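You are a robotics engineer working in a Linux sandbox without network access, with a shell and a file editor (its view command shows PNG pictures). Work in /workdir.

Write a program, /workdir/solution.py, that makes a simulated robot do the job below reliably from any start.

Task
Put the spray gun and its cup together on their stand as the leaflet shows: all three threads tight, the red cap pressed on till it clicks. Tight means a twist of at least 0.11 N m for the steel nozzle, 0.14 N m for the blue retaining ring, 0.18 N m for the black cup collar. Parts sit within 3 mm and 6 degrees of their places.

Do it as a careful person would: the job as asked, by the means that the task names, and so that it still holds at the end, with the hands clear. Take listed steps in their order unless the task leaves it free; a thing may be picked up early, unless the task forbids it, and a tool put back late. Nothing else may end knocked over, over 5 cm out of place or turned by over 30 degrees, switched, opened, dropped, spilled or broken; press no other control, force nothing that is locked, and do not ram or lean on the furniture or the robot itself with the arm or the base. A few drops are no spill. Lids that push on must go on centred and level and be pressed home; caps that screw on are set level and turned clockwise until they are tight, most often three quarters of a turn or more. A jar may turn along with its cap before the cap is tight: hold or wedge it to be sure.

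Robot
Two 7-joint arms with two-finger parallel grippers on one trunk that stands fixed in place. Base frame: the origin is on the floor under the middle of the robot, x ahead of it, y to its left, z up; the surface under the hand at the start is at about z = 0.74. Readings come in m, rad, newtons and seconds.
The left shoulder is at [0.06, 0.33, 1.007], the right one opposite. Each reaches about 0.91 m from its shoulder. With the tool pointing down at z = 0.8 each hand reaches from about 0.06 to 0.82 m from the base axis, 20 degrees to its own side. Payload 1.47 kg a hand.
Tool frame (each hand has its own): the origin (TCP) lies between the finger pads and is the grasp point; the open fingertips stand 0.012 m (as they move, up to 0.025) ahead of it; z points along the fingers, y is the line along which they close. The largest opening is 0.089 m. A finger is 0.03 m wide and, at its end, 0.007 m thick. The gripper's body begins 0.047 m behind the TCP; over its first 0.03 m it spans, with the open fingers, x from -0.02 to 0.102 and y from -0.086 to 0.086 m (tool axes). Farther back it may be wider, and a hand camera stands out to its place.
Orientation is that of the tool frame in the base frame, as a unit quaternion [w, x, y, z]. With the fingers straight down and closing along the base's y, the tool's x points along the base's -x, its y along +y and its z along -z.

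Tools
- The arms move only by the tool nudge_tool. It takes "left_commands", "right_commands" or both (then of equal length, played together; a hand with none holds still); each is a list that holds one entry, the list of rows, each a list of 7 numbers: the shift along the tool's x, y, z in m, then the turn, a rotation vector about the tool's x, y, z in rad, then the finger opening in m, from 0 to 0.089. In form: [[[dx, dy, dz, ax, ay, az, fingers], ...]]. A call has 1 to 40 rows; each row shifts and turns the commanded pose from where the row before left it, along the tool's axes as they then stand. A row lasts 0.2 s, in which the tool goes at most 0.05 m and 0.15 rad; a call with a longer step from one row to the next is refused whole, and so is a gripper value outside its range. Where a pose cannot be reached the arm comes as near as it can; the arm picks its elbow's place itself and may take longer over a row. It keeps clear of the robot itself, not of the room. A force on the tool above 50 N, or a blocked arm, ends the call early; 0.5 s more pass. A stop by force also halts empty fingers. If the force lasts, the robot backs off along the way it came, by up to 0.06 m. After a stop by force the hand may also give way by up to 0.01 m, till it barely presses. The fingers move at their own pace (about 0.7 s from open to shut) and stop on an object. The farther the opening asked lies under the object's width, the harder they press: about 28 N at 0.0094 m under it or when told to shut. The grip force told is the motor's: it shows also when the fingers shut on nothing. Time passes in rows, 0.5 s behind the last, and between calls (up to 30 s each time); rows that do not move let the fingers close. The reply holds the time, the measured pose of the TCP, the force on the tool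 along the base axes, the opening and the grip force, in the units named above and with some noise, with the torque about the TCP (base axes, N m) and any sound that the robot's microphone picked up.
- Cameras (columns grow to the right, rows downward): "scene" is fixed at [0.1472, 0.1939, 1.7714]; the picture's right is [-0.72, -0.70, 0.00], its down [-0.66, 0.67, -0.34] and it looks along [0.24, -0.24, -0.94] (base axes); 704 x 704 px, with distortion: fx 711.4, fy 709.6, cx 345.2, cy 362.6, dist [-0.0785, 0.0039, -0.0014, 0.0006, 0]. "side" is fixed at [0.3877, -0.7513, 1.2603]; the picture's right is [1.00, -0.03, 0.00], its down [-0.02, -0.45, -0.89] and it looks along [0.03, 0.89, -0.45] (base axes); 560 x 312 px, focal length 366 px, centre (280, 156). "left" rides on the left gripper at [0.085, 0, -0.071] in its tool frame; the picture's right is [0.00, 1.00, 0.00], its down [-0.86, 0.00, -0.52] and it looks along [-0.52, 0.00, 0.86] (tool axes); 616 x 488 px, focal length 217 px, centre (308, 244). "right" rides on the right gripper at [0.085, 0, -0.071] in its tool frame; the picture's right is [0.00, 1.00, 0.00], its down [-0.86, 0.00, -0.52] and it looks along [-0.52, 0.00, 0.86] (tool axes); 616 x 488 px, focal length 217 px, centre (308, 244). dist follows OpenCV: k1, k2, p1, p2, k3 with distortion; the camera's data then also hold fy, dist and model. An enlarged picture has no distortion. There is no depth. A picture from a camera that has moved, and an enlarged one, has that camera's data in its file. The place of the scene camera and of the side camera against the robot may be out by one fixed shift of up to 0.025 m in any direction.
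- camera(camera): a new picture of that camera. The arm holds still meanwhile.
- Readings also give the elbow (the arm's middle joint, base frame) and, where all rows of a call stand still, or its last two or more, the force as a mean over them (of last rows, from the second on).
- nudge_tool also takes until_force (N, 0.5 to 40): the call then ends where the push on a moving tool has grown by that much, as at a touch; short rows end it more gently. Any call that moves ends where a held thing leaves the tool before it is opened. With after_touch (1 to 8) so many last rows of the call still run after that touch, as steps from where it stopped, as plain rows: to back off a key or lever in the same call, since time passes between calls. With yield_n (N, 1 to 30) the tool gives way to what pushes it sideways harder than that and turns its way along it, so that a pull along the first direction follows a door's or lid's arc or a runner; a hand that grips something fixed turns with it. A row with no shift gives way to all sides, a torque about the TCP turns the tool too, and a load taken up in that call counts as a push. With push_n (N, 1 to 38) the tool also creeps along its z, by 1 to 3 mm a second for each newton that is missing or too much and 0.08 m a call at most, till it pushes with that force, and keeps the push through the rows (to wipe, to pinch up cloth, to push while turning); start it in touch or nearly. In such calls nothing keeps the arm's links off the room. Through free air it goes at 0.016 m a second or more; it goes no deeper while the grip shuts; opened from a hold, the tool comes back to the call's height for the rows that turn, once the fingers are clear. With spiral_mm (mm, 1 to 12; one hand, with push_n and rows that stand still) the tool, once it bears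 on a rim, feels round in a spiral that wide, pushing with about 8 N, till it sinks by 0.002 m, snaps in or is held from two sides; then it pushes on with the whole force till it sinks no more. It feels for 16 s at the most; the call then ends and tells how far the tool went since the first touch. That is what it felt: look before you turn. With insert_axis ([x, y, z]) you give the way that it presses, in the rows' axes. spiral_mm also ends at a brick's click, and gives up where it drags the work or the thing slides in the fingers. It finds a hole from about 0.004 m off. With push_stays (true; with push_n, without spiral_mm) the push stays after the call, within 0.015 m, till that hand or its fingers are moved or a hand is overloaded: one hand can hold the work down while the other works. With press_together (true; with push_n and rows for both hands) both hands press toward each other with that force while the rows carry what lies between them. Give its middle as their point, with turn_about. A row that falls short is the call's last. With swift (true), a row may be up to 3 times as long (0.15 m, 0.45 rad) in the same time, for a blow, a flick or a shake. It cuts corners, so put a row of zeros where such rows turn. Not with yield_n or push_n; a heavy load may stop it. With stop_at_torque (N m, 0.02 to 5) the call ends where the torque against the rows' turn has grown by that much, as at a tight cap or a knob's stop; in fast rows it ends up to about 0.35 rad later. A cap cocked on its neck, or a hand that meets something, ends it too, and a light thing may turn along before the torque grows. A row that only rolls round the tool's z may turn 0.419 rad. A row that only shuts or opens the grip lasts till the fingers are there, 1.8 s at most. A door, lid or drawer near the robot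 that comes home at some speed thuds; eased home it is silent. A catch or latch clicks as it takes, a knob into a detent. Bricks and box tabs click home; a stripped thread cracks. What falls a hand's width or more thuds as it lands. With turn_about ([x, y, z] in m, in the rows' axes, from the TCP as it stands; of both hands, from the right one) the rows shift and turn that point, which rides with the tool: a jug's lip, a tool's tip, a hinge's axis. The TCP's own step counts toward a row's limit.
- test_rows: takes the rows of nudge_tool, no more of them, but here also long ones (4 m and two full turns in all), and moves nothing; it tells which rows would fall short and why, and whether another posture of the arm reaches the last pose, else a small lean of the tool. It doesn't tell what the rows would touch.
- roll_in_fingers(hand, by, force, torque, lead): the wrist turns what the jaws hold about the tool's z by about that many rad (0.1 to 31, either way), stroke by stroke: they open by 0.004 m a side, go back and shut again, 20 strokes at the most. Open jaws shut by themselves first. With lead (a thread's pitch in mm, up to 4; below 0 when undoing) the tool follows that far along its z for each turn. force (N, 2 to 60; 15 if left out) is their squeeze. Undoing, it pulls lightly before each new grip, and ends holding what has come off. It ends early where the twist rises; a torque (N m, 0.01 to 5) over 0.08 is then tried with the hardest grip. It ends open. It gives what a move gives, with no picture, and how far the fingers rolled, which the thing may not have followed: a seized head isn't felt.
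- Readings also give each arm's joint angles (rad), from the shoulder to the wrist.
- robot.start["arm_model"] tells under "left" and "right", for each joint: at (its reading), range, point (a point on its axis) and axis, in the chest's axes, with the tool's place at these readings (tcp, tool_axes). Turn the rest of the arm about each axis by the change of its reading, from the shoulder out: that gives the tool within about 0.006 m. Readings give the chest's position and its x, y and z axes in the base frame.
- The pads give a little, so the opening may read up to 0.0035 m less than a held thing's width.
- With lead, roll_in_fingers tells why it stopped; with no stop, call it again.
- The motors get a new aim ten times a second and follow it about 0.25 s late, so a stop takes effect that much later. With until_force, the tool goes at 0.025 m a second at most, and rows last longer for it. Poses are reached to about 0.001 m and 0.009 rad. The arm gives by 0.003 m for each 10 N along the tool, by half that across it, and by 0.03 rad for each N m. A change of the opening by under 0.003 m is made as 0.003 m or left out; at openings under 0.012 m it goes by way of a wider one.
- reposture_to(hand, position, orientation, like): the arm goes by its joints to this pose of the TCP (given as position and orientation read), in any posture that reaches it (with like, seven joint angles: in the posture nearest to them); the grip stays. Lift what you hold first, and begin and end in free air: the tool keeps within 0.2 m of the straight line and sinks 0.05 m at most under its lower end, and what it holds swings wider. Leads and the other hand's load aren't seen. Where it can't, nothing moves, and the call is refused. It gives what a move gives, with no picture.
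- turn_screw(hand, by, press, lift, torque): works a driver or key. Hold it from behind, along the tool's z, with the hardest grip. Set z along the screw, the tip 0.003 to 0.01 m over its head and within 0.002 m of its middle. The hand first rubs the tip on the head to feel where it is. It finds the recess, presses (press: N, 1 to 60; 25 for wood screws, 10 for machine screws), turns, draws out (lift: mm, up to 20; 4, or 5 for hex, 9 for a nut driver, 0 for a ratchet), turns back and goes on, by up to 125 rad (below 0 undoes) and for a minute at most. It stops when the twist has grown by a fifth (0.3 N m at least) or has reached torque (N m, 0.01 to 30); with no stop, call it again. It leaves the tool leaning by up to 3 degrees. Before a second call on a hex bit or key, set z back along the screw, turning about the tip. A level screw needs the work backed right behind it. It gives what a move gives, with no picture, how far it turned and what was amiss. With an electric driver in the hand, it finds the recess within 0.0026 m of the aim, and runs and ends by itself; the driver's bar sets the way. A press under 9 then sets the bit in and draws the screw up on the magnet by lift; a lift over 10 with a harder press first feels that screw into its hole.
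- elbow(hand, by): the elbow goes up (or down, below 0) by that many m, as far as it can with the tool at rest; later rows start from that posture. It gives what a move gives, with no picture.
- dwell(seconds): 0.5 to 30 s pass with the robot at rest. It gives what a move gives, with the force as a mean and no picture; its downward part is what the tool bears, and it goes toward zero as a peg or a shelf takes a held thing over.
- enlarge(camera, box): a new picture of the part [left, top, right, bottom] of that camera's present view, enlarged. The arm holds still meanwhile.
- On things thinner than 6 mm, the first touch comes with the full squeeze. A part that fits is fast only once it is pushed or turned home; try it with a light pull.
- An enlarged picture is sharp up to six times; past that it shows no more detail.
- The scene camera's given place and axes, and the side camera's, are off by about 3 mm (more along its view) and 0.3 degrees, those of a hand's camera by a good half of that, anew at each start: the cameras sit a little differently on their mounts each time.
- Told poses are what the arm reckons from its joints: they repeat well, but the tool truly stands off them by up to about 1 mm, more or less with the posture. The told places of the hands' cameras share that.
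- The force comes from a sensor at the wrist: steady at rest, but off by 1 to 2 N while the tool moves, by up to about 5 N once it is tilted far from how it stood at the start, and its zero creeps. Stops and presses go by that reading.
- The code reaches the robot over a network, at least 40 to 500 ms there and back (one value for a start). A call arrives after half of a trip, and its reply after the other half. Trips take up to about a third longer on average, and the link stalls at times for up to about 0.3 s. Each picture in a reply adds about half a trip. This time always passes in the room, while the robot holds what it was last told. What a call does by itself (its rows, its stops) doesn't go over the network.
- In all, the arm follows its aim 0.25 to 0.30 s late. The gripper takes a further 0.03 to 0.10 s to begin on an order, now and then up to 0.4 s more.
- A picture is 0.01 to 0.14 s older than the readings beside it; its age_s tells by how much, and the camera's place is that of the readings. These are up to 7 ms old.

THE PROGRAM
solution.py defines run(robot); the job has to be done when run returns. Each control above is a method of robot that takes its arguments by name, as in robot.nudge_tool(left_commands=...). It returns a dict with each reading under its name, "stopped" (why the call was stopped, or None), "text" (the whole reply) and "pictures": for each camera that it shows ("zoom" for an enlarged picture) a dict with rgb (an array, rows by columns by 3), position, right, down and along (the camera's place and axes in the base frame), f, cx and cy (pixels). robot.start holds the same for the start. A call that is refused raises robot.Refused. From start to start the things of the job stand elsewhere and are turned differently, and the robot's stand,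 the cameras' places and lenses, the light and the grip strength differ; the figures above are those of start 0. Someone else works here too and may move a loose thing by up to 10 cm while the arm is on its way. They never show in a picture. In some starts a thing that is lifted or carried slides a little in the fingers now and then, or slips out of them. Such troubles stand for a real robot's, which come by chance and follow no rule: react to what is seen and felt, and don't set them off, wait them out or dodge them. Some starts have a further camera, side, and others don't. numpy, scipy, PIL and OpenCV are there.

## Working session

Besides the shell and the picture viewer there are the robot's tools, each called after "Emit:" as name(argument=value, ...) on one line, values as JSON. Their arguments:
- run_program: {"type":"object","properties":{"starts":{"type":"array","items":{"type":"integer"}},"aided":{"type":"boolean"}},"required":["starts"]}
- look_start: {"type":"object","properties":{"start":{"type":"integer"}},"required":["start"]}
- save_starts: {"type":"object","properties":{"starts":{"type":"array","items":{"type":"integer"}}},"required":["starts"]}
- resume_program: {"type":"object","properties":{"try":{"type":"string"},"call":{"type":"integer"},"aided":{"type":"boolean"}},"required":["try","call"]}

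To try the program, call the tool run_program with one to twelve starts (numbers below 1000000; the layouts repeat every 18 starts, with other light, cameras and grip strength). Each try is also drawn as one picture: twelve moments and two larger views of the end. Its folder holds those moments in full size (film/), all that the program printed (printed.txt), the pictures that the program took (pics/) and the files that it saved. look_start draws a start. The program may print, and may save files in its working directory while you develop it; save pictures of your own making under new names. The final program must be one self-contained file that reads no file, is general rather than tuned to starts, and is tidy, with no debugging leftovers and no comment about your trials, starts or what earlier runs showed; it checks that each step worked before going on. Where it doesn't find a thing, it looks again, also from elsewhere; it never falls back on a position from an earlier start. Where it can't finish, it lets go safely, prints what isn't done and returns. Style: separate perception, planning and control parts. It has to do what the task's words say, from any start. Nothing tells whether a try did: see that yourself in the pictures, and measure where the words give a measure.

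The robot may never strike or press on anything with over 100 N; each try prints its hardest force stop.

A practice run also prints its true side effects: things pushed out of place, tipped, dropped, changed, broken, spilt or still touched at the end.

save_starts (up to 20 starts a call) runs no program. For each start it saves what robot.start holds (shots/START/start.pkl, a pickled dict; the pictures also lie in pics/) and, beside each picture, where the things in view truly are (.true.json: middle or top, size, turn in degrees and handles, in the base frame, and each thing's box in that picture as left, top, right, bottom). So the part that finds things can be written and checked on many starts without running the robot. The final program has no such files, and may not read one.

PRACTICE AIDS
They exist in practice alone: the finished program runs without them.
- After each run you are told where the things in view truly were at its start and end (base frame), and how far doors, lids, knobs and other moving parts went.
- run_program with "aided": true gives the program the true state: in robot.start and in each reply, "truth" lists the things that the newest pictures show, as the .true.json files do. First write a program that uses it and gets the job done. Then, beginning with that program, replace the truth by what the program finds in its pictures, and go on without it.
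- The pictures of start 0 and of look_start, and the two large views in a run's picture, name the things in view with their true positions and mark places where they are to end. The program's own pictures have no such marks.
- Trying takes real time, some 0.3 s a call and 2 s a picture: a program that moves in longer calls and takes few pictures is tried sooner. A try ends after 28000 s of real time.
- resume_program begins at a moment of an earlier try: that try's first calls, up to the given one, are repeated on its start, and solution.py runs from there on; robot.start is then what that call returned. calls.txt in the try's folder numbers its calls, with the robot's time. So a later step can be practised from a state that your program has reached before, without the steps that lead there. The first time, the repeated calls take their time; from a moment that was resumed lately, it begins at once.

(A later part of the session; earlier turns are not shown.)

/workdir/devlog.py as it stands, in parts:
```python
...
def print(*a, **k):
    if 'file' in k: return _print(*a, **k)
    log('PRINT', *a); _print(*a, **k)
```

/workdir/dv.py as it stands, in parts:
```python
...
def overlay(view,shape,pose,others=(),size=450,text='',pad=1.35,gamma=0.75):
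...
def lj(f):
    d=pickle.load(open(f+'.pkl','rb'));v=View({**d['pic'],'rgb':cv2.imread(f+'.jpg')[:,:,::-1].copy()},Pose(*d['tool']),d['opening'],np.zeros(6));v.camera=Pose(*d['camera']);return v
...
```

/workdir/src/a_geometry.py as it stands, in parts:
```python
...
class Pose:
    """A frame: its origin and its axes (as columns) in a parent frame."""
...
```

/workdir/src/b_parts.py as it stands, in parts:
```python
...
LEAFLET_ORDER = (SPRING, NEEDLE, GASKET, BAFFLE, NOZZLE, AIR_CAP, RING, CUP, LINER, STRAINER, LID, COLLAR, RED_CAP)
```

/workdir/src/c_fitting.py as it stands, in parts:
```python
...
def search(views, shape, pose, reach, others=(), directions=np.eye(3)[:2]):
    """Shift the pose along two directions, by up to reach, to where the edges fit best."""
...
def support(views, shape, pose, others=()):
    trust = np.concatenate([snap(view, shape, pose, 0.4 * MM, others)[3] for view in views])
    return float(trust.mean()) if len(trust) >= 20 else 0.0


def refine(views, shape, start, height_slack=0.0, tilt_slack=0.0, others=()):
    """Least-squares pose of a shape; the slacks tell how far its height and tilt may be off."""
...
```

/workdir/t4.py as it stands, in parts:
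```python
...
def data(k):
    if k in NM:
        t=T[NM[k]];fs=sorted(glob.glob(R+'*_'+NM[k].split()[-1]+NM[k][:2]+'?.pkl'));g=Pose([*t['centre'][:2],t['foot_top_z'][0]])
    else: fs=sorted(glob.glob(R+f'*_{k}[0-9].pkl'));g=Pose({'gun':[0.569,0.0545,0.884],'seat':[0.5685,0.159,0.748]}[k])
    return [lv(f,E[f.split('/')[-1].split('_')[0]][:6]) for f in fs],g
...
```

```bash
cd /workdir; cat src/m_job.py
```

```text
# =============================================================================
# Control: moving about the bench and keeping track of it
# =============================================================================

SURVEY_PLACES = {"left": (0.49, 0.22, 1.15), "right": (0.49, -0.14, 1.15)}
PARKING_PLACES = {"left": (0.33, 0.42, 1.08), "right": (0.33, -0.42, 1.08)}


@dataclass
class Load:
    """A part in a hand."""

    arm: Arm
    part: Part
    held: Pose              # the part's pose in the tool's frame

    @property
    def pose(self):
        return self.arm.pose * self.held

    def tool_for(self, pose):
        return pose * self.held.inverse()


class Station:
    """Both arms at the bench: they look it over, fetch parts and set them down."""

    def __init__(self, robot):
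        self.arms = [Arm(robot, side) for side in ("left", "right")]
        self.reaches = [arm.reach for arm in self.arms]
        self.bench = None
        self.homes = {}         # the gun and the seat, as each arm reckons them
        self.load = None

    # ---- moving about ----

    def cross(self, arm, goal, hang=0.025):
        """Go to a pose by way of the travel height."""
        level = TRAVEL + hang
        if arm.pose.origin[2] < level - 5 * MM:
            arm.move(arm.reach.drawn_in(arm.pose.at_height(level)))
        arm.raise_elbow()
        over = [arm.reach.drawn_in(goal.at_height(level))] if goal.origin[2] < level - 5 * MM else []
        arm.move(*over, goal)

    def park(self, arm):
        place = PARKING_PLACES[arm.side]
        if norm(arm.pose.origin - place) > 0.02:
            self.cross(arm, arm.reach.pose(place, np.clip(arm.roll, ROLLS[0], ROLLS[-1])))

    def other(self, arm):
        return self.arms[arm is self.arms[0]]

    # ---- looking the bench over ----

    def overviews(self):
        for arm in self.arms:
            self.cross(arm, Pose(SURVEY_PLACES[arm.side], TOOL_DOWN))
        return [Overview(arm.tiles()) for arm in self.arms]

    def calibrate(self, arm, overview):
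        """Find the camera's error on its mount, and the gun and the seat, by looking at them from all round."""
        self.park(self.other(arm))
        gun, seat = self.bench.home("gun"), self.bench.home("seat")
        views = [(overview, 0), (overview, 1)]
        rolls = np.linspace(0.6, 2 * np.pi - 0.6, 4)
        for roll in rolls if arm.roll < np.pi else rolls[::-1]:
            self.cross(arm, arm.reach.drawn_in(arm.reach.pose((gun + seat) / 2 * [1, 1, 0] + UP * 0.955, roll)))
            views += [(arm.look_at(gun - 0.01 * UP, 0.03), 0), (arm.look_at(seat, 0.045), 1)]
        result = calibrate(views, [(GUN_HEAD, gun), (CUP_SEAT, seat)])
        if result is None:
            raise Trouble("the views of the stand do not agree")
        arm.mount_error, (gun, seat) = result
        self.homes[arm] = {"gun": gun, "seat": seat}

    def prepare(self):
        overviews = self.overviews()
        stand = find_stand(overviews)
        if stand is None:
            raise Trouble("the stand was not found")
        self.bench = Bench(stand)
        for arm, overview in zip(self.arms, overviews):
            self.calibrate(arm, overview)
            overview.camera = overview.corrected(arm.mount_error)
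        gun, seat = (np.mean([self.homes[arm][name] for arm in self.arms], axis=0) for name in ("gun", "seat"))
        self.bench.stand = Pose(gun * [1, 1, 0], turn(UP * np.arctan2(*(seat - gun)[1::-1])))
        self.bench.survey(overviews, LEAFLET_ORDER)

    def survey(self):
        self.bench.survey(self.overviews(), [part for part in LEAFLET_ORDER if part not in self.bench.fitted])

    # ---- fetching a part ----

    def plan_grasp(self, part, foot, upright_only=False):
        return plan_grasp(part, foot, self.bench.home(part.home), self.bench.obstacles(part), self.reaches,
                          [arm.roll for arm in self.arms], upright_only)

    def sight(self, arm, part, views, slack):
        """Add a close view of a loose part and correct its place by it."""
        foot = self.bench.loose[part].origin
        views.append(arm.look_at(foot + part.middle, part.size + slack))
        fit = measure_part(views, part, Pose(foot), slack, self.bench.solids_near(foot, part))
        if fit is None:
            raise Trouble(f"the {part.name} is not where it was")
        self.bench.loose[part] = fit.pose
        return fit.pose.origin

    def take(self, part):
        """Pick a loose part up and lift it to the travel height."""
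        if part not in self.bench.loose:
            raise Trouble(f"the {part.name} was not found")
        foot = self.bench.loose[part].origin
        grasp = self.plan_grasp(part, foot)
        if grasp is None:
            raise Trouble(f"there is no room for the fingers at the {part.name}")
        arm = self.arms[self.reaches.index(grasp.reach)]
        self.park(self.other(arm))
        arm.asked_opening = grasp.opening
        self.cross(arm, grasp.gate(foot))
        views = []
        arm.move(grasp.near(self.sight(arm, part, views, 0.012)))
        foot = self.sight(arm, part, views, 0.004)
        pose = Pose(foot, turn(UP * horn_heading(views, Pose(foot))) if part is AIR_CAP else None)
        arm.settle(grasp.near(foot))
        if arm.feel(grasp.holding(foot), 8, 5 * MM):
            raise Trouble(f"the fingers met something at the {part.name}")
        arm.settle(grasp.holding(foot))
        arm.set_opening(max(part.width - 0.006, 0))
        self.load = Load(arm, part, arm.pose.inverse() * pose)
        self.load.held.origin[1] = 0
        del self.bench.loose[part]
        self.inspect()
        arm.move(arm.pose.shifted(UP * 0.015), grasp.near(foot).shifted(UP * 0.005), grasp.gate(foot))

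    def check_grip(self):
        arm, part = self.load.arm, self.load.part
        if not -0.0035 < arm.opening - part.width < 0.003:
            self.load = None
            raise Trouble(f"the {part.name} is not in the fingers")

    def inspect(self):
        """Where the hand's camera sees the held part, in the tool's frame."""
        self.check_grip()
        arm, part, pose = self.load.arm, self.load.part, self.load.pose
        fit = locate([arm.look_at(pose.outward(part.middle), part.size + 0.006)], part.shape, pose, 0.004)
        return Fit(arm.pose.inverse() * fit.pose, fit.support)

    # ---- setting it down ----

    def carry(self, pose):
        self.cross(self.load.arm, self.load.tool_for(pose), max(self.load.arm.pose.origin[2] - self.load.pose.origin[2], 0.025))

    def let_go(self):
        """Open the hand and draw it clear of the part."""
        arm, part = self.load.arm, self.load.part
        arm.set_opening(part.width + 2 * FINGER_GAP)
        self.load = None
        arm.move(arm.reach.drawn_in(arm.pose.shifted(-arm.pose.axes[:, 2] * (part.shape.height - part.tips + 0.016))))

    def set_aside(self):
        """Stand the held part on a free place of the bench, where an upright hand can take it anew."""
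        arm, part = self.load.arm, self.load.part
        for spot in free_spots(part, self.bench, self.reaches)[:30]:
            pose = plan_placing(part, self.load.held, spot, self.bench.obstacles(), arm.reach, arm.roll, 0.03)
            if pose and self.plan_grasp(part, spot, upright_only=True):
                self.carry(pose.shifted(UP * 0.015))
                self.check_grip()
                arm.feel(self.load.tool_for(pose.shifted(-UP * 0.004)), 3)
                self.bench.loose[part] = Pose([*self.load.pose.origin[:2], BENCH])
                self.let_go()
                return
        raise Trouble(f"there is no free place for the {part.name}")


# =============================================================================
# Control: the job
# =============================================================================

COLLAR_STROKE = 1.8


class Job(Station):
    """Puts the parts together."""

    def plan_fitting(self):
        """The pose in which the held part goes to its place; None if the hand cannot bring it there as it holds it."""
        arm, part = self.load.arm, self.load.part
        if arm.pose.tilt > 0.05:
            return None
        foot = self.homes[arm][part.home] + UP * (part.rest + part.slide)
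        options = {"sweep": COLLAR_STROKE} if part.twist else {}
        if part is AIR_CAP:
            options = {"headings": np.arctan2(*self.bench.stand.axes[1::-1, 0]) + np.array([0, np.pi])}
        rise = self.bench.top_at(part.home) + 0.010 - foot[2]
        return plan_placing(part, self.load.held, foot, self.bench.obstacles(), arm.reach, arm.roll, rise, **options)

    def lower(self, place):
        """Lower the held part, which hangs over its place, till it bears on what takes it."""
        arm, part = self.load.arm, self.load.part
        bears = place.origin[2] + (part.entry - part.rest if part.twist else 0)
        arm.settle(self.load.tool_for(place.at_height(self.bench.top_at(part.home) + 0.004)))
        for _ in range(3):
            arm.feel(self.load.tool_for(place.at_height(bears - (0 if part.slide else 0.003))), 5)
            self.check_grip()
            if self.load.pose.origin[2] < bears + 0.002:
                return
            arm.play(arm.still(3), push_n=6, spiral_mm=3)
            place = self.load.pose
        raise Trouble(f"the {part.name} does not go on")

    def put_on(self, part):
        """Fetch a part and set it on its place; the hand still holds it."""
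        self.take(part)
        place = self.plan_fitting()
        if place is None:
            self.set_aside()
            self.take(part)
            place = self.plan_fitting()
        if place is None:
            raise Trouble(f"the hand does not reach the place of the {part.name}")
        self.carry(place.at_height(self.bench.top_at(part.home) + 0.010))
        self.inspect()
        self.lower(place)

    def roll_on(self, arm, part, angle, torque):
        """Turn a part on the gun in the fingers; tells how far, and whether the twist rose to the torque."""
        reply = arm.call("roll_in_fingers", hand=arm.side, by=angle, force=20, lead=PITCH / MM, torque=torque)
        arm.asked_opening = part.width + 2 * FINGER_GAP
        return reply["fingers rolled"], "torque asked" in (reply["stopped"] or "")

    def screw_on_gun(self):
        arm, part = self.load.arm, self.load.part
        turned, tight = 0.0, False
        for _ in range(4):
            rolled, tight = self.roll_on(arm, part, max(THREAD_TURN + 2 - turned, 2), 1.3 * part.twist)
            turned += rolled
            if tight:
                break
        for _ in range(2):
            tight |= self.roll_on(arm, part, 0.6, 1.9 * part.twist)[1]
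        if not tight or turned < THREAD_TURN - 3:
            raise Trouble(f"the {part.name} did not screw home")

    def run_collar_down(self):
        """Spin the collar down its thread, pressing a little so that the cup stays behind."""
        arm, start = self.load.arm, self.load.arm.pose
        for turned in np.arange(0, THREAD_TURN + 1.5, COLLAR_STROKE):
            if turned:
                arm.set_opening(COLLAR.width + 0.008)
                arm.move(start.shifted(-UP * PITCH * turned / (2 * np.pi)))
                arm.set_opening(COLLAR.width - 0.007)
            arm.advance(0.002)
            arm.wind(COLLAR_STROKE)
            arm.advance(-0.002)

    def tighten_collar(self):
        """One hand holds the cup while the other turns the collar tight."""
        holder, turner = sorted(self.arms, key=lambda arm: -norm(arm.reach.shoulder - self.bench.home("seat")))
        hold = plan_cup_hold(self.bench.stand, self.homes[holder]["seat"])
        before = hold.shifted(-hold.axes[:, 2] * 0.055)
        self.park(turner)
        holder.asked_opening = CUP.width + 0.018
        self.cross(holder, Pose(before.at_height(1.0).origin, tool_axes(heading_and_lean(hold.axes)[0])))
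        holder.move(before.at_height(0.95), before)
        if holder.feel(hold, 6, 5 * MM):
            raise Trouble("the fingers met something at the cup")
        holder.set_opening(CUP.width - 0.008)

        collar = self.homes[turner]["seat"] + UP * COLLAR.rest
        grips = [plan_collar_hold(hold, collar, angle) for angle in np.arange(-0.35, 0.36, 0.07)]
        above = grips[0].shifted(-grips[0].axes[:, 2] * 0.045)
        turner.asked_opening = COLLAR.width + 0.010
        self.cross(turner, above)
        if turner.feel(grips[0], 6, 5 * MM):
            raise Trouble("the fingers met something at the collar")
        tight = any(self.collar_stroke(turner, holder, grips) for _ in range(12))
        turner.move(above)
        self.park(turner)
        holder.set_opening(CUP.width + 0.018)
        holder.move(before, before.at_height(0.95))
        self.park(holder)
        if not tight:
            raise Trouble("the collar did not get tight")

    def collar_stroke(self, turner, holder, grips):
        """Turn the collar through the grips step by step; tells whether both wrists felt it get tight."""
        turner.move(grips[0])
        holder.reply = turner.reply
        unloaded, twists = turner.twist - holder.twist, [0.0]
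        turner.set_opening(0)
        for grip, next_grip in zip(grips, grips[1:]):
            move = grip.inverse() * next_grip
            turner.play([[*move.origin.tolist(), *turn_vector(move.axes).tolist(), 0]])
            holder.reply = turner.reply
            twists.append((turner.twist - holder.twist - unloaded) / 2)
            if min(twists[-2:]) > 1.6 * COLLAR.twist:
                break
        turner.set_opening(COLLAR.width + 0.010)
        return min(twists[-2:]) > 1.6 * COLLAR.twist

    def check_fitted(self, arm, part):
        home = self.homes[arm][part.home]
        place = Pose(home + UP * part.rest)
        view = arm.look_at(place.outward(part.middle), max(part.size + 0.012, 0.03))
        return height_on_axis(view, part, place, self.bench.solids_near(home, part))

    def install(self, part):
        for attempt in range(4):
            try:
                self.put_on(part)
                break
            except Trouble as trouble:
                print(f"{trouble}; looking again")
                if attempt == 3:
                    raise
                if self.load:
                    self.set_aside()
                self.survey()
        arm = self.load.arm
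        if part is COLLAR:
            self.run_collar_down()
        elif part.twist:
            self.screw_on_gun()
        self.let_go()
        self.bench.fitted.append(part)
        self.check_fitted(arm, part)
        if part is COLLAR:
            self.tighten_collar()
```

```bash
cd /workdir; cat devlog.py ex9.py build.sh mkresume.py lg.sh dv.py; ls runs
```

```text
import pickle, time, base64
np.set_printoptions(precision=2, suppress=True, linewidth=200)
NCALL = [0]; NPIC = [0]
def mm(x): return np.round(np.asarray(x) * 1000, 1).tolist()
LOG = open('log.txt', 'w')
def log(*a): print('[%d]' % NCALL[0], *a, flush=True, file=LOG)
def dump(name, v):
    cv2.imwrite(name + '.jpg', np.ascontiguousarray(np.clip(v.rgb, 0, 255).astype('uint8')[:, :, ::-1]), [1, 97])
    pickle.dump(dict(pic={k: x for k, x in v.picture.items() if k != 'rgb'}, tool=(v.tool.origin, v.tool.axes), opening=v.opening, camera=(v.camera.origin, v.camera.axes)), open(name + '.pkl', 'wb'))
_call = Arm.call
def call(self, control, **k):
    NCALL[0] += 1
    r = _call(self, control, **k)
    t = r.get('text', '')
    if control not in ('enlarge', 'nudge_tool', 'camera', 'elbow') or 'short' in t or r.get('stopped') and 'until_force' not in k or 'sound' in t or 'heard' in t or 'spiral_mm' in k:
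        log('   ', control, self.side, '|', ' '.join(l for l in t.split('\n') if not l.startswith(('left_', 'right_', 'chest', 'truth', 'clock', 'left joints allow', 'right joints allow')))[:500], '| F', self.reading('contact_force'), 'T', self.reading('torque'))
    return r
Arm.call = call
_enlarge = Arm.enlarge
def enlarge(self, c, w):
    v = _enlarge(self, c, w); v.name = 'v%03d' % NCALL[0]; dump(v.name, v); return v
Arm.enlarge = enlarge
def truth_of(arm, part):
    for t in arm.reply.get('truth', []):
        if t['name'] == part.name: return t
_measure = measure_part
def measure_part(views, part, guess, *a):
    f = _measure(views, part, guess, *a)
    log('  measure', part.name, views[-1].name, None if f is None else (mm(f.pose.origin), 'shift', mm(f.pose.origin - guess.origin), round(f.support, 2)))
    return f
_cal = calibrate
def calibrate(*a):
    r = _cal(*a); log('calibrate', r and (mm(r[0]), mm(r[1]))); return r
_plan = plan_grasp
def plan_grasp(part, foot, home, ob, *a, **k):
    g = _plan(part, foot, home, ob, *a, **k)
    log('plan', part.name, mm(foot), g and '%s roll %.1f lean %d aside %d room %d' % (g.reach.side, g.reach.roll_of(g.holding(foot)), np.degrees(g.lean) + .5, g.aside * 1000, min(99, 1000 * g.room(foot, nearby(ob, foot, foot[2] + min(part.tips - .002, .002))))))
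    return g
def save_state(job, name, **more):
    b = job.bench
    P = lambda p: p and (p.origin, p.axes)
    pickle.dump(dict(call=NCALL[0], stand=P(b.stand), loose={k.name: P(v) for k, v in b.loose.items()}, fitted=[k.name for k in b.fitted], block=P(b.block),
        sheets=[s.astype('f4') for s in b.sheets], clutter=b.clutter.astype('f4'), homes=[job.homes[a] for a in job.arms], err=[a.mount_error for a in job.arms],
        asked=[a.asked_opening for a in job.arms], start={k: v for k, v in job.dev_start.items() if k in ('arm_model',)},
        lens=[{k: v for k, v in a.lens.items() if k != 'rgb'} for a in job.arms], cam=[P(a.camera_in_tool) for a in job.arms], more=more), open('state_%s.pkl' % name, 'wb'))
    log('state', name)
def load_job(robot, blob):
    import zlib
    s = pickle.loads(zlib.decompress(base64.b64decode(blob))); N = {p.name: p for p in LEAFLET_ORDER}
    job = Job.__new__(Job); job.load = None; job.arms = []; job.homes = {}; job.dev_start = s['start']; NCALL[0] = s['call']
    for i, side in enumerate(('left', 'right')):
        a = Arm.__new__(Arm); a.robot, a.side, a.reply = robot, side, robot.start
        a.reach = Reach(side, s['start']['arm_model'][side], robot.start['chest position']); a.lens = {**s['lens'][i], 'rgb': np.zeros((488, 616, 3), 'uint8')}
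        a.mount_error, a.asked_opening, a.camera_in_tool = s['err'][i], s['asked'][i], Pose(*s['cam'][i])
        job.arms.append(a); job.homes[a] = s['homes'][i]
    job.reaches = [a.reach for a in job.arms]
    b = job.bench = Bench(Pose(*s['stand'])); b.loose = {N[k]: Pose(*v) for k, v in s['loose'].items()}; b.fitted = [N[k] for k in s['fitted']]
    b.block = s['block'] and Pose(*s['block']); b.sheets, b.clutter = s['sheets'], s['clutter']
    return job, s['more']
def tfoot(t): return np.r_[t['centre'][:2], t['foot_top_z'][0]]
_inspect = Station.inspect
def inspect(self):
    arm, part, held = self.load.arm, self.load.part, self.load.held
    f = _inspect(self); t = truth_of(arm, part)
    log('  in hand', part.name, 'v%03d' % NCALL[0], 'w', arm.opening, 'grip', arm.reading('finger_force'), 'seen-exp', mm(f.pose.origin - held.origin), round(f.support, 2), 'true-exp', t and (mm(arm.pose.inward(tfoot(t)) - held.origin), t['tilt']), 'J', arm.reading('joint angles')[:3])
    return f
Station.inspect = inspect
_check = Job.check_fitted
def check_fitted(self, arm, part):
    r = _check(self, arm, part); t = truth_of(arm, part); home = self.homes[arm][part.home]
    log('  fitted', part.name, 'v%03d' % NCALL[0], 'rise %.1f support %.2f' % (r[0] * 1000, r[1]), 'true', t and (mm(tfoot(t) - home - UP * part.rest), t['tilt'], t['yaw']), *([truth_of(arm, AIR_CAP) and truth_of(arm, AIR_CAP)['yaw']] if part is RING else []))
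    return r
Job.check_fitted = check_fitted
_lower = Job.lower
def lower(self, place):
    try: _lower(self, place)
    finally:
        if self.load: log('  lowered', mm(self.load.pose.origin - self.homes[self.load.arm][self.load.part.home]), 'F', self.load.arm.reading('contact_force'))
Job.lower = lower
_install = Job.install
def install(self, part):
    save_state(self, part.name.replace(' ', '_')); _install(self, part)
Job.install = install
_print = print
def print(*a, **k):
    if 'file' in k: return _print(*a, **k)
    log('PRINT', *a); _print(*a, **k)
_stroke = Job.collar_stroke
def collar_stroke(self, turner, holder, grips):
    play = turner.play
    def p(rows, **k):
        r = play(rows, **k); log('    stroke', turner.reply[turner.side + '_torque'], turner.reply[holder.side + '_torque'], turner.reading('contact_force'), turner.reply[holder.side + '_contact_force']); return r
    turner.play = p
    r = _stroke(self, turner, holder, grips); del turner.play
    turner.call('camera', camera=turner.side); log('   rel', (truth_of(turner, COLLAR)['yaw'] - truth_of(turner, CUP)['yaw']) % 360, holder.reading('joint angles'), holder.reading('elbow'))
    return r
Job.collar_stroke = collar_stroke
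def run(robot):
    if 'BLOB' in globals(): job, more = load_job(robot, BLOB)
    else:
        job = Job(robot); job.dev_start = robot.start
        job.prepare()
    for part in LEAFLET_ORDER[len(job.bench.fitted):-1]: job.install(part)
    part = RED_CAP; save_state(job, 'red')
    job.take(part); arm = job.load.arm; home = job.homes[arm]['seat']
    def st(tag):
        log(tag, mm(job.load.pose.origin - home), 'F', arm.reading('contact_force'), 'w %.4f g %.1f' % (arm.opening, arm.reading('finger_force')))
    def tr():
        arm.call('camera', camera=arm.side); log('   truth', [(t['name'].split()[-1], t['centre'], t['foot_top_z'][0], t['yaw'], t['tilt']) for t in arm.reply['truth'] if t['name'] in (part.name, LID.name)])
    place = job.plan_fitting(); job.carry(place.at_height(job.bench.top_at('seat') + 0.008)); st('hover')
    arm.feel(job.load.tool_for(place.shifted(-UP * 0.005)), 5); st('touch'); tr()
    arm.set_opening(0)
    for i in range(10):
        arm.advance(0.001); st('press')
        if 'click' in arm.reply['text']: log(arm.reply['text'][-300:], {k: v for k, v in arm.reply.items() if 'sound' in k}); tr(); break
        if arm.lift_force > 12: break
    job.let_go(); tr(); arm.set_opening(0)
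    top = lambda h: Pose(home + UP * (h + fingertip_lead(0)), arm.pose.axes)
    arm.move(top(0.125)); arm.feel(top(0.1), 4); log('tips at', mm(arm.pose.origin - home - UP * fingertip_lead(0))); tr()
    for i in range(16):
        arm.advance(0.001); log('tips at', mm(arm.pose.origin - home - UP * fingertip_lead(0)), arm.reading('contact_force'))
        if 'click' in arm.reply['text']: log(arm.reply['text'][-300:], {k: v for k, v in arm.reply.items() if 'sound' in k}); tr()
        if arm.lift_force > 32: break
    tr()
#!/bin/bash
# build.sh [dev files...] : joins src into solution.py
cd /workdir; cat src/[a-y]_*.py "$@" > solution.py; python3 -m py_compile solution.py && wc -l solution.py
import sys,pickle,zlib,base64,glob
f=glob.glob(f'/workdir/runs/{sys.argv[1]}*/state_*{sys.argv[2]}.pkl')[0];b=open(f,'rb').read()
open('/workdir/blob.py','w').write('\nBLOB = %r\n'%base64.b64encode(zlib.compress(b)).decode())
print(f,'call',pickle.loads(b)['call'])
#!/bin/bash
d=$(ls -d /workdir/runs/$1* | tail -1); cut -c1-${2:-330} $d/log.txt | sed -e 's/the force on the tool changed by as much as was asked; the commanded pose now lies on the row.s line, as far along as the tool got/touch/' -e 's/nudge_tool //'
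import glob,pickle,sys
exec(''.join(open(f).read() for f in sorted(glob.glob('/workdir/src/[a-y]_*.py'))))
from rect import grid
CAM_IN_TOOL=Pose([0.085,0,-0.071],np.array([[0,1,0],[-0.8566,0,-0.516],[-0.516,0,0.8566]]).T)
def loadview(f,opening=0.0887,err=np.zeros(6)):
    p=pickle.load(open(f,'rb'))
    if isinstance(p,dict):
        cam=Pose(p['position'],np.stack([p['right'],p['down'],p['along']],1))
        return View(p,cam*CAM_IN_TOOL.inverse(),opening,err)
    return p
def overlay(view,shape,pose,others=(),size=450,text='',pad=1.35,gamma=0.75):
    pts,n,found,tr=snap(view,shape,pose,0.4*MM,others)
    allp=view.project(pose.outward(shape.edges(pose.inward(view.camera.origin))[0]))
    c=(allp.min(0)+allp.max(0))/2;h=(allp.max(0)-allp.min(0)).max()/2*pad;k=size/2/h
    M=np.array([[k,0,size/2-k*(c[0]-.5)-.5],[0,k,size/2-k*(c[1]-.5)-.5]])
    im=cv2.warpAffine(np.ascontiguousarray(view.rgb[:,:,::-1]),M,(size,size),flags=cv2.INTER_CUBIC)
    im=(255*(im/255.)**gamma).astype('uint8')
    for p,t in zip(view.project(pose.outward(pts)),tr):
        q=(p-c)*k+size/2-.5
        cv2.circle(im,(int(q[0]*16),int(q[1]*16)),12,(0,255,0) if t>0.5 else (255,0,255),-1,cv2.LINE_AA,4)
    cv2.putText(im,text,(2,12),0,0.45,(0,0,0),3);cv2.putText(im,text,(2,12),0,0.45,(0,255,255))
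    return im
def lv(f,err=None):
    d=pickle.load(open(f,'rb'));v=View(d['pic'],Pose(*d['tool']),d['opening'],np.zeros(6) if err is None else err)
    if err is None: v.camera=Pose(*d['camera'])
    return v
def lj(f):
    d=pickle.load(open(f+'.pkl','rb'));v=View({**d['pic'],'rgb':cv2.imread(f+'.jpg')[:,:,::-1].copy()},Pose(*d['tool']),d['opening'],np.zeros(6));v.camera=Pose(*d['camera']);return v
np.set_printoptions(precision=2,suppress=True,linewidth=200)
002_start3
003_start5
004_start5
005_start5
006_start3
007_start11
008_start11
009_start0
009_start1
009_start2
009_start3
009_start4
009_start6
009_start7
009_start8
010_start2
011_start2
012_start2
013_start2
014_start8
015_start8
016_start8
017_start8
018_start8
019_start8
020_start8
021_start8
022_start8
023_start8
024_start8
```

```bash
cd /workdir; ./lg.sh 024 230 | grep -v -E "measure|state" | head -120; head -30 runs/024_start8/calls.txt; cat runs/024_start8/printed.txt | tail -20
```

```text
[27] calibrate ([-1.7, 0.2, 1.9, 6.0, 0.6, 4.1], [[520.4, 55.7, 884.0], [520.7, 159.5, 748.0]])
[41] calibrate ([-2.9, 0.2, -0.8, 0.7, -1.4, 0.6], [[520.5, 54.9, 884.0], [520.5, 159.8, 748.0]])
[41] plan needle spring [466.5, 234.6, 740.0] left roll 0.9 lean 0 aside 0 room 17
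[58]   in hand needle spring v058 w 0.0091 grip 21.1 seen-exp [2.2, -0.0, 0.0] 0.79 true-exp ([1.3, 0.6, -0.0], 0) J [ 0.44  0.18 -0.2 ]
[61]   in hand needle spring v061 w 0.0091 grip 20.6 seen-exp [0.8, 0.1, -0.0] 0.66 true-exp ([1.3, -0.5, 0.4], 0) J [ 0.64  0.25 -0.11]
[68]   lowered [-0.3, -1.2, -12.2] F [ 0.1 -0.1 -0.5]
[71]   fitted needle spring v071 rise 55.0 support 0.63 true ([-0.4, -0.7, -0.0], 0, 78.0)
[71] plan paint needle [407.9, 55.5, 746.0] left roll 0.9 lean 0 aside 0 room 11
[87]   in hand paint needle v087 w 0.0091 grip 20.2 seen-exp [0.8, 0.1, 0.0] 0.49 true-exp ([0.1, -0.5, 0.0], 1) J [ 0.68  0.21 -0.01]
[90]   in hand paint needle v090 w 0.0091 grip 20.0 seen-exp [0.7, 0.0, 0.0] 0.47 true-exp ([0.6, 0.7, -0.2], 1) J [ 0.59  0.25 -0.06]
[95]   lowered [-0.4, -0.5, -20.8] F [ 0.   0.  -0.2]
[98]   fitted paint needle v098 rise 1.0 support 0.61 true ([-0.4, -0.7, -0.0], 0, -93.0)
[98] plan white gasket [402.8, 1.3, 756.0] right roll 0.9 lean 0 aside 0 room 6
[116]   in hand white gasket v116 w 0.0299 grip 16.6 seen-exp [-0.3, -0.5, -0.0] 0.89 true-exp ([-0.4, -0.3, -0.0], 1) J [ 1.16  0.35 -0.38]
[120]   in hand white gasket v120 w 0.0299 grip 16.4 seen-exp [-0.2, -0.3, -0.0] 0.86 true-exp ([0.1, -0.5, 0.1], 1) J [ 1.05  0.51 -0.46]
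[127]   lowered [-0.4, 0.4, -16.1] F [0.  0.3 0. ]
[130]   fitted white gasket v130 rise 0.0 support 0.73 true ([-0.5, 0.1, -0.0], 0, -99.0)
[130] plan black baffle ring [354.0, -124.4, 740.0] right roll 0.9 lean 0 aside 0 room 21
[146]   in hand black baffle ring v146 w 0.0299 grip 16.7 seen-exp [-0.0, -0.2, 0.0] 0.79 true-exp ([0.1, 0.4, -0.0], 0) J [ 1.17  0.08 -0.55]
[150]   in hand black baffle ring v150 w 0.0299 grip 16.6 seen-exp [-0.0, -0.2, 0.0] 0.82 true-exp ([0.2, -0.4, 0.4], 0) J [ 0.84  0.47 -0.18]
[155]   lowered [0.0, 0.3, -14.9] F [-1.7 -0.1  2.9]
[158]   fitted black baffle ring v158 rise -0.5 support 0.87 true ([-0.5, 0.1, -0.0], 0, 49.0)
[158] plan steel nozzle [445.7, -95.6, 740.0] right roll 0.4 lean 0 aside 0 room 19
[174]   in hand steel nozzle v174 w 0.0213 grip 16.1 seen-exp [0.2, -0.4, 0.0] 0.84 true-exp ([0.4, 0.1, 0.0], 0) J [ 0.74  0.3  -0.2 ]
[177]   in hand steel nozzle v177 w 0.0213 grip 16.4 seen-exp [0.2, -0.3, -0.0] 0.8 true-exp ([0.6, 0.1, 0.2], 0) J [ 0.82  0.48 -0.16]
[181]   lowered [-0.1, 0.3, -1.5] F [-1.9 -0.3  3.5]
[182]     roll_in_fingers right | fingers rolled: 18.815 strokes: 8 stopped: the twist at the wrist rose to the torque asked for | F [-0.3  0.6 -0.3] T [-0.08 -0.05 -0.03]
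[183]     roll_in_fingers right | fingers rolled: 0.017 strokes: 2 stopped: the twist at the wrist rose to the torque asked for | F [-0.3  0.2 -0.3] T [-0.04 -0.03 -0.02]
[184]     roll_in_fingers right | fingers rolled: 0.017 strokes: 2 stopped: the twist at the wrist rose to the torque asked for | F [-0.3  0.4 -0.3] T [-0.06 -0.04 -0.01]
[187]   fitted steel nozzle v187 rise 0.5 support 0.81 true ([-0.5, 0.1, -0.0], 0, -122.0)
[187] plan brass air cap [379.9, -189.5, 740.0] right roll 3.1 lean 0 aside 0 room 54
[203]   in hand brass air cap v203 w 0.0268 grip 17.0 seen-exp [-0.0, -0.4, -0.0] 0.62 true-exp ([-0.8, -0.4, 0.0], 0) J [0.41 0.01 0.  ]
[206]   in hand brass air cap v206 w 0.0268 grip 15.9 seen-exp [0.2, -0.6, -0.0] 0.71 true-exp ([-0.6, 0.3, -0.1], 0) J [0.59 0.47 0.14]
[208]   lowered [0.3, -0.5, -6.0] F [-0.9 -0.3  2.7]
[211]   fitted brass air cap v211 rise -1.0 support 0.76 true ([-0.5, 0.1, -0.0], 0, -92.0)
[211] plan blue retaining ring [618.4, 0.9, 740.0] left roll 1.8 lean 0 aside 0 room 19
[225]   in hand blue retaining ring v225 w 0.0424 grip 16.9 seen-exp [-0.0, -0.3, 0.0] 0.62 true-exp ([-0.2, -0.3, 0.0], 0) J [0.48 0.84 0.07]
[228]   in hand blue retaining ring v228 w 0.0424 grip 16.5 seen-exp [0.1, -0.4, 0.0] 0.56 true-exp ([-0.6, -0.0, 0.4], 0) J [0.46 0.23 0.08]
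[233]   lowered [-0.1, -0.4, -19.3] F [-0.8 -0.4  0.9]
[234]     roll_in_fingers left | fingers rolled: 18.64 strokes: 8 stopped: the twist at the wrist rose to the torque asked for | F [-0.4 -0.2  0.5] T [ 0.01 -0.06 -0.01]
[235]     roll_in_fingers left | fingers rolled: 0.017 strokes: 2 stopped: the twist at the wrist rose to the torque asked for | F [-0.4 -0.2  0.4] T [ 0.02 -0.04  0.  ]
[236]     roll_in_fingers left | fingers rolled: 0.017 strokes: 2 stopped: the twist at the wrist rose to the torque asked for | F [-0.3 -0.2  0.3] T [ 0.01 -0.04  0.  ]
[239]   fitted blue retaining ring v239 rise -1.5 support 0.90 true ([-0.4, -0.7, -0.0], 0, -145.0) -92.0
[239] plan grey outer cup [615.8, 115.4, 740.0] left roll 4.5 lean 0 aside 0 room 23
[255]   in hand grey outer cup v255 w 0.0515 grip 16.5 seen-exp [0.7, 0.3, 0.0] 0.45 true-exp ([-0.2, 0.1, 0.0], 0) J [0.06 0.65 0.37]
[258]   in hand grey outer cup v258 w 0.0515 grip 16.7 seen-exp [0.6, 0.3, 0.0] 0.45 true-exp ([0.5, -0.4, -0.4], 0) J [0.04 0.27 0.33]
[265]   lowered [-0.6, 0.3, -0.1] F [-0.5 -0.3  1.1]
[268]   fitted grey outer cup v268 rise -1.0 support 0.60 true ([-0.7, 0.5, 0.0], 0, 30.0)
[268] plan white cup liner [617.2, 325.1, 740.0] left roll 3.8 lean 0 aside 0 room 89
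[274] PRINT the white cup liner is not where it was; looking again
[287] plan white cup liner [609.1, 260.4, 740.0] left roll 5.9 lean 0 aside 0 room 61
[305]   in hand white cup liner v305 w 0.0473 grip 12.3 seen-exp [0.9, -2.3, 0.0] 0.39 true-exp ([0.6, 0.6, 0.0], 0) J [-0.1   0.48  0.25]
[308]   in hand white cup liner v308 w 0.0473 grip 12.5 seen-exp [0.8, -2.3, 0.0] 0.39 true-exp ([-0.3, -0.2, 0.5], 0) J [0.03 0.16 0.34]
[313]   lowered [0.5, 0.6, 17.1] F [-0.3 -0.2  0.1]
[316]   fitted white cup liner v316 rise -0.5 support 0.59 true ([0.3, 0.5, 0.0], 0, -175.0)
[316] plan green strainer [386.1, 362.8, 740.0] left roll 5.0 lean 0 aside 0 room 85
[330]   in hand green strainer v330 w 0.012 grip 16.7 seen-exp [0.1, -0.1, 0.0] 0.7 true-exp ([-0.3, 0.6, -0.0], 1) J [-0.21 -0.06  0.11]
[333]   in hand green strainer v333 w 0.012 grip 16.3 seen-exp [0.1, 0.0, -0.0] 0.62 true-exp ([0.7, 0.1, -0.3], 0) J [0.03 0.21 0.34]
[338]   lowered [-0.0, 0.3, 59.7] F [-0.2 -0.3  0.4]
[341]   fitted green strainer v341 rise 0.0 support 0.73 true ([0.3, 0.5, 0.0], 0, 16.0)
[341] plan yellow cup lid [318.3, -12.8, 740.0] right roll 0.4 lean 0 aside 0 room 35
[360]   in hand yellow cup lid v360 w 0.0421 grip 13.5 seen-exp [0.2, -0.6, 0.0] 0.65 true-exp ([0.1, -0.5, 0.0], 0) J [0.4  0.21 0.46]
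[364]   in hand yellow cup lid v364 w 0.0421 grip 13.4 seen-exp [0.4, 0.1, 0.0] 0.58 true-exp ([0.6, 0.6, -0.4], 0) J [0.61 0.84 0.35]
[369]   lowered [-0.1, 1.2, 67.8] F [-0.6 -0.6  3.8]
[372]   fitted yellow cup lid v372 rise -0.5 support 0.73 true ([-0.5, 1.2, -0.0], 0, 102.0)
[372] plan black cup collar [385.1, 216.3, 740.0] left roll 5.0 lean 0 aside 0 room 36
[378] PRINT the black cup collar is not where it was; looking again
[390] plan black cup collar [384.6, 216.8, 740.0] left roll 5.9 lean 0 aside 0 room 41
[406]   in hand black cup collar v406 w 0.0601 grip 16.5 seen-exp [0.3, 0.2, -0.0] 0.42 true-exp ([0.9, 0.3, -0.0], 0) J [0.14 0.04 0.19]
[410]   in hand black cup collar v410 w 0.0601 grip 17.3 seen-exp [0.3, -0.2, -0.0] 0.46 true-exp ([0.7, -0.5, 0.3], 0) J [-0.32  0.2   0.7 ]
[415]   lowered [0.5, -0.2, 62.1] F [-0.1 -0.7  0.5]
[487]   fitted black cup collar v487 rise -2.0 support 0.61 true ([0.3, 0.5, -0.7], 0, -49.0)
[498]     stroke [0.01, 0.03, -0.01] [-0.06, 0.17, -0.11] [-0.1 -0.3 -0.3] [2.0, 0.8, 0.5]
[499]     stroke [-0.02, -0.07, -0.02] [-0.02, 0.25, -0.13] [-0.2 -0.3 -0.3] [2.3, 0.9, 0.4]
[500]     stroke [0.05, 0.03, 0.25] [-0.08, 0.17, -0.39] [ 0.2 -0.8 -0.4] [1.7, 1.4, 0.7]
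[501]     stroke [-0.04, 0.05, 0.34] [0.0, 0.17, -0.45] [-0.2 -0.9 -0.3] [2.1, 1.8, 0.4]
[502]     stroke [0.04, 0.03, 0.4] [-0.08, 0.15, -0.56] [-0.1 -1.  -0.2] [2.0, 2.0, 0.4]
[503]     stroke [0.03, 0.04, 0.0] [-0.06, 0.17, -0.13] [ 0.  -0.3 -0.4] [2.2, 0.8, 0.6]
[504]    rel 75.0 [ 0.76  0.87  0.42  1.75 -1.96  1.26  2.46] [ 0.23 -0.14  1.16]
[511] plan red spout cap [462.9, 0.9, 740.0] right roll 0.6 lean 0 aside -5 room 4
[527]   in hand red spout cap v527 w 0.0221 grip 16.6 seen-exp [0.0, -0.4, 0.0] 0.92 true-exp ([0.4, -0.2, -0.0], 0) J [ 1.06  0.49 -0.37]
[529] hover [-1.2, 0.1, 111.8] F [-0.3  0.3 -0.7] w 0.0221 g 17.0
[530] touch [0.4, 0.6, 97.8] F [-0.2 -0.2  0.3] w 0.0221 g 16.6
[531]    truth [('lid', [0.52, 0.16, 0.834], 0.816, -62.0, 0), ('cap', [0.52, 0.16, 0.855], 0.846, -93.0, 0)]
[533] press [0.4, 0.5, 97.7] F [-0.1 -0.3  1.4] w 0.0221 g 26.9
[534] press [0.5, 0.6, 97.7] F [-0.3 -0.4  3. ] w 0.0221 g 26.4
[535] press [0.3, 0.6, 97.6] F [ 0.2 -0.1  3.7] w 0.0221 g 26.5
[536] press [0.6, 1.0, 97.6] F [-0.6 -0.6  5.4] w 0.0221 g 27.3
[537] press [0.6, 1.1, 97.5] F [-0.3 -0.6  6.1] w 0.0221 g 26.6
[538] press [0.6, 1.5, 97.7] F [-0.6 -0.9  7.4] w 0.0221 g 27.1
[539] press [0.8, 1.8, 97.6] F [-1.  -1.3  8.5] w 0.0221 g 26.8
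[540]     right | heard: snap | F [-1.4 -1.6  9. ] T [-0.16  0.   -0.04]
[540] press [0.6, 1.1, 96.8] F [-1.4 -1.6  9. ] w 0.0221 g 26.9
[541] press [0.6, 1.3, 96.8] F [-1.9 -2.  10.3] w 0.0221 g 26.5
[542] press [0.6, 1.4, 96.8] F [-2.5 -2.5 11.6] w 0.0221 g 26.7
[546]    truth [('lid', [0.52, 0.16, 0.834], 0.816, -62.0, 0), ('cap', [0.52, 0.16, 0.853], 0.845, -92.0, 0)]
[549] tips at [0.0, 0.2, 113.8]
[550]    truth [('lid', [0.52, 0.16, 0.834], 0.816, -62.0, 0), ('cap', [0.52, 0.16, 0.853], 0.845, -92.0, 0)]
[551] tips at [-0.1, 0.2, 113.8] [-0.2  0.   1.8]
[552] tips at [0.0, 0.3, 113.8] [-0.3 -0.2  3.2]
[553] tips at [0.1, 0.4, 113.7] [-0.6 -0.6  4.3]
[554] tips at [0.3, 0.7, 113.8] [-1.  -0.7  5.5]
[555] tips at [0.4, 0.6, 113.7] [-1.5 -0.5  6.7]
[556] tips at [0.1, 1.0, 113.9] [-0.8 -0.8  7.8]
[557] tips at [0.5, 1.0, 113.9] [-2.1 -1.1  9.1]
[558] tips at [0.3, 1.0, 113.8] [-1.6 -0.8 10.3]
[559] tips at [0.4, 1.1, 113.8] [-2.1 -1.5 11.6]
[560] tips at [0.3, 1.2, 113.8] [-2.3 -1.6 12.8]
[561] tips at [0.4, 1.2, 113.8] [-2.6 -2.2 14.1]
[562] tips at [0.4, 1.3, 113.8] [-3.  -2.5 15.4]
[563] tips at [0.4, 1.4, 113.8] [-3.5 -3.  16.6]
[564] tips at [0.3, 1.7, 114.0] [-4.  -3.5 17.8]
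[565] tips at [0.5, 1.9, 114.0] [-4.2 -3.7 19.1]
[566] tips at [0.9, 2.1, 113.9] [-4.6 -3.9 20.1]
[567]    truth [('lid', [0.521, 0.161, 0.834], 0.816, -62.0, 1), ('cap', [0.521, 0.162, 0.854], 0.845, -93.0, 1)]
1 1.6 s elbow
2 3.3 s nudge_tool
3 4.3 s elbow
4 6.1 s nudge_tool
5 6.3 s enlarge
6 6.5 s enlarge
7 6.8 s enlarge
8 7.0 s enlarge
9 7.9 s enlarge
10 8.1 s enlarge
11 8.3 s enlarge
12 8.6 s enlarge
13 12.0 s elbow
14 14.9 s nudge_tool
15 15.9 s elbow
16 18.2 s nudge_tool
17 18.3 s enlarge
18 18.5 s enlarge
19 22.7 s nudge_tool
20 22.9 s enlarge
21 23.2 s enlarge
22 27.3 s nudge_tool
23 27.5 s enlarge
24 27.7 s enlarge
25 31.9 s nudge_tool
26 32.0 s enlarge
27 32.3 s enlarge
28 37.6 s nudge_tool
29 39.0 s elbow
30 43.1 s nudge_tool
the white cup liner is not where it was; looking again
the black cup collar is not where it was; looking again
```

```bash
cd /workdir; python3 - <<'E'
L=[l.split() for l in open('runs/024_start8/calls.txt')]
t=[float(l[1]) for l in L]
prev=0;out=[]
for l,x in zip(L,t):
    out.append('%s:%s%.1f'%(l[0],l[3][0],x-prev));prev=x
print(' '.join(out[38:135]));print();print(' '.join(out[405:535]))
E
sed -n 1,200p t12.py; ls runs/024_start8 | head -30
```

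```text
39:n4.2 40:e0.2 41:e0.2 42:n16.7 43:e1.1 44:n2.5 45:e0.2 46:n2.3 47:e0.2 48:n1.6 49:n1.3 50:n1.3 51:n1.2 52:n2.4 53:n1.2 54:n1.3 55:n1.3 56:n1.3 57:n2.1 58:e0.2 59:n2.6 60:n2.4 61:e0.1 62:n1.5 63:n1.3 64:n1.3 65:n1.3 66:n1.9 67:n8.0 68:n1.2 69:n1.7 70:n1.3 71:e0.1 72:n1.9 73:n1.7 74:e0.1 75:n2.1 76:e0.2 77:n1.7 78:n1.3 79:n1.3 80:n1.3 81:n3.3 82:n1.3 83:n1.3 84:n1.2 85:n1.3 86:n1.7 87:e0.2 88:n2.7 89:n1.9 90:e0.2 91:n1.4 92:n1.3 93:n1.3 94:n1.3 95:n3.7 96:n1.6 97:n1.5 98:e0.2 99:n4.0 100:e1.4 101:n8.8 102:n3.1 103:e0.1 104:n2.2 105:e0.1 106:n1.8 107:n1.3 108:n1.3 109:n1.3 110:n1.9 111:n1.3 112:n1.2 113:n1.3 114:n1.3 115:n1.7 116:e0.1 117:n2.5 118:e1.1 119:n2.0 120:e0.2 121:n1.5 122:n1.3 123:n1.3 124:n1.2 125:n3.2 126:n3.4 127:n1.3 128:n1.7 129:n1.3 130:e0.1 131:n1.9 132:n2.5 133:e0.2 134:n2.3 135:e0.1

406:e0.1 407:n2.6 408:n8.9 409:n2.7 410:e0.2 411:n1.5 412:n1.3 413:n1.3 414:n1.3 415:n6.0 416:n1.5 417:n3.3 418:n1.5 419:n1.7 420:n4.3 421:n1.8 422:n1.5 423:n3.3 424:n1.5 425:n1.7 426:n4.3 427:n1.7 428:n1.5 429:n3.3 430:n1.5 431:n2.1 432:n4.2 433:n1.7 434:n1.5 435:n3.3 436:n1.5 437:n1.7 438:n4.3 439:n1.7 440:n1.5 441:n3.3 442:n1.7 443:n1.7 444:n4.1 445:n1.7 446:n1.5 447:n3.4 448:n1.5 449:n1.8 450:n4.2 451:n1.7 452:n1.5 453:n3.5 454:n1.5 455:n1.7 456:n4.3 457:n2.2 458:n1.5 459:n3.3 460:n1.6 461:n1.6 462:n4.3 463:n1.7 464:n1.5 465:n3.4 466:n1.5 467:n1.7 468:n4.3 469:n1.6 470:n1.5 471:n3.3 472:n1.5 473:n1.7 474:n4.4 475:n1.7 476:n1.5 477:n3.3 478:n2.0 479:n1.7 480:n4.3 481:n1.7 482:n1.5 483:n3.3 484:n1.4 485:n1.8 486:n1.3 487:e0.1 488:n2.0 489:n2.9 490:e1.2 491:n5.3 492:n4.1 493:n3.3 494:n1.9 495:e1.1 496:n3.7 497:n3.1 498:n1.3 499:n1.6 500:n0.9 501:n0.9 502:n0.9 503:n1.7 504:c0.1 505:n1.8 506:n1.7 507:n2.9 508:n1.7 509:n2.3 510:n1.3 511:n5.3 512:e4.3 513:n8.5 514:e0.1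 515:n2.4 516:e0.2 517:n1.7 518:n1.2 519:n1.3 520:n1.3 521:n2.3 522:n1.3 523:n1.3 524:n1.3 525:n1.3 526:n1.9 527:e0.1 528:n2.6 529:n2.5 530:n2.9 531:c0.2 532:n1.5 533:n1.5 534:n1.5 535:n1.5
from dv import *
import re
N={p.name:p for p in LEAFLET_ORDER}
d='runs/024_start8/'; ims=[]; last=None
for l in open(d+'log.txt'):
    m=re.search(r'measure (.*) (v\d+) (None|\(\[([^\]]*)\])',l)
    if not m: continue
    part=N[m[1]]; v=lj(d+m[2])
    if m[4]: last=np.array(eval(m[4]))/1000
    f=locate([v],part.shape,Pose(last),0.004)
    print(m[1],m[2],'alone %.2f'%f.support,np.round((f.pose.origin-last)*1000,1), 'None' if not m[4] else '')
    if m[2] in ('v376','v378','v395','v218','v192','v294','v244','v274'): ims.append(overlay(v,part.shape,f.pose,size=400,text=m[2],gamma=0.6))
cv2.imwrite('pics/a.png',np.vstack([np.hstack(ims[:4]),np.hstack(ims[4:8])]))
calls.txt
film
film.png
log.txt
pics
printed.txt
solution.py
state_black_baffle_ring.pkl
state_black_cup_collar.pkl
state_blue_retaining_ring.pkl
state_brass_air_cap.pkl
state_green_strainer.pkl
state_grey_outer_cup.pkl
state_needle_spring.pkl
state_paint_needle.pkl
state_red.pkl
state_steel_nozzle.pkl
state_white_cup_liner.pkl
state_white_gasket.pkl
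state_yellow_cup_lid.pkl
v005.jpg
v005.pkl
v006.jpg
v006.pkl
v007.jpg
v007.pkl
v008.jpg
v008.pkl
v009.jpg
v009.pkl
```

```bash
cd /workdir; for d in runs/009_*; do echo $d; ls -l --time-style=full-iso $d $d/pics | awk '{print $7,$9}' | sort | sed -n '4p;5p;$p' | tr '\n' ' '; echo; done; ls -l --time-style=full-iso runs/024_start8 | awk '{print $7,$9}' | sort | sed -n '1,6p;100p;200p;$p'; ls -l --time-style=full-iso runs/024_start8/pics | awk '{print $7,$9}' | sort | sed -n '1,4p;50p;100p;$p'
```

```text
runs/009_start0
    15:49:26.543252151 film 
runs/009_start1
    15:50:02.507250536 film 
runs/009_start2
    15:50:09.211250235 film 
runs/009_start3
    15:49:23.447252290 film 
runs/009_start4
    15:49:24.603252238 film 
runs/009_start6
    15:50:12.151250103 film 
runs/009_start7
    15:49:25.195252212 film 
runs/009_start8
    15:50:02.647250530 film 
 
00:00:00.000000000 calls.txt
00:00:00.000000000 film.png
18:54:09.079976554 solution.py
18:54:17.623246213 v005.jpg
18:54:17.625147307 v005.pkl
19:00:25.464580063 v163.jpg
19:14:41.238726438 v383.jpg
19:30:30.798656468 film
 
00:00:00.000000000 000_left.json
00:00:00.000000000 000_left.png
00:00:00.000000000 000_right.json
00:00:00.000000000 044_zoom.json
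00:00:00.000000000 191_zoom.json
00:00:00.000000000 617_right.png
```

```bash
cd /workdir; cat > t13.py <<'E'
from dv import *
import re
N={p.name:p for p in LEAFLET_ORDER}
d='runs/024_start8/'; data={}; last=None
for l in open(d+'log.txt'):
    m=re.search(r'measure (.*) (v\d+) (None|\(\[([^\]]*)\])',l)
    if not m: continue
    if m[4]: last=np.array(eval(m[4]))/1000
    if m[2]!='v274': data.setdefault(m[1],[]).append((m[2],last))
ims=[]
for name in sys.argv[1:]:
    part=[p for p in LEAFLET_ORDER if name in p.name][0]
    vs=[(n,lj(d+n),p) for n,p in data[part.name]]
    n,v,p=vs[-1]
    f=refine([x[1] for x in vs[-2:]],part.shape,Pose(p))
    ims.append(overlay(v,part.shape,f.pose,size=640,text=n,gamma=0.55,pad=1.1))
    print(name,[ (n,round(support([v],part.shape,f.pose),2)) for n,v,_ in vs[-2:]])
cv2.imwrite('pics/a.png',np.hstack(ims))
E
python3 t13.py "outer cup" liner collar
```

```text
outer cup [('v242', 0.77), ('v244', 0.41)]
liner [('v292', 0.8), ('v294', 0.42)]
collar [('v393', 0.77), ('v395', 0.47)]
```

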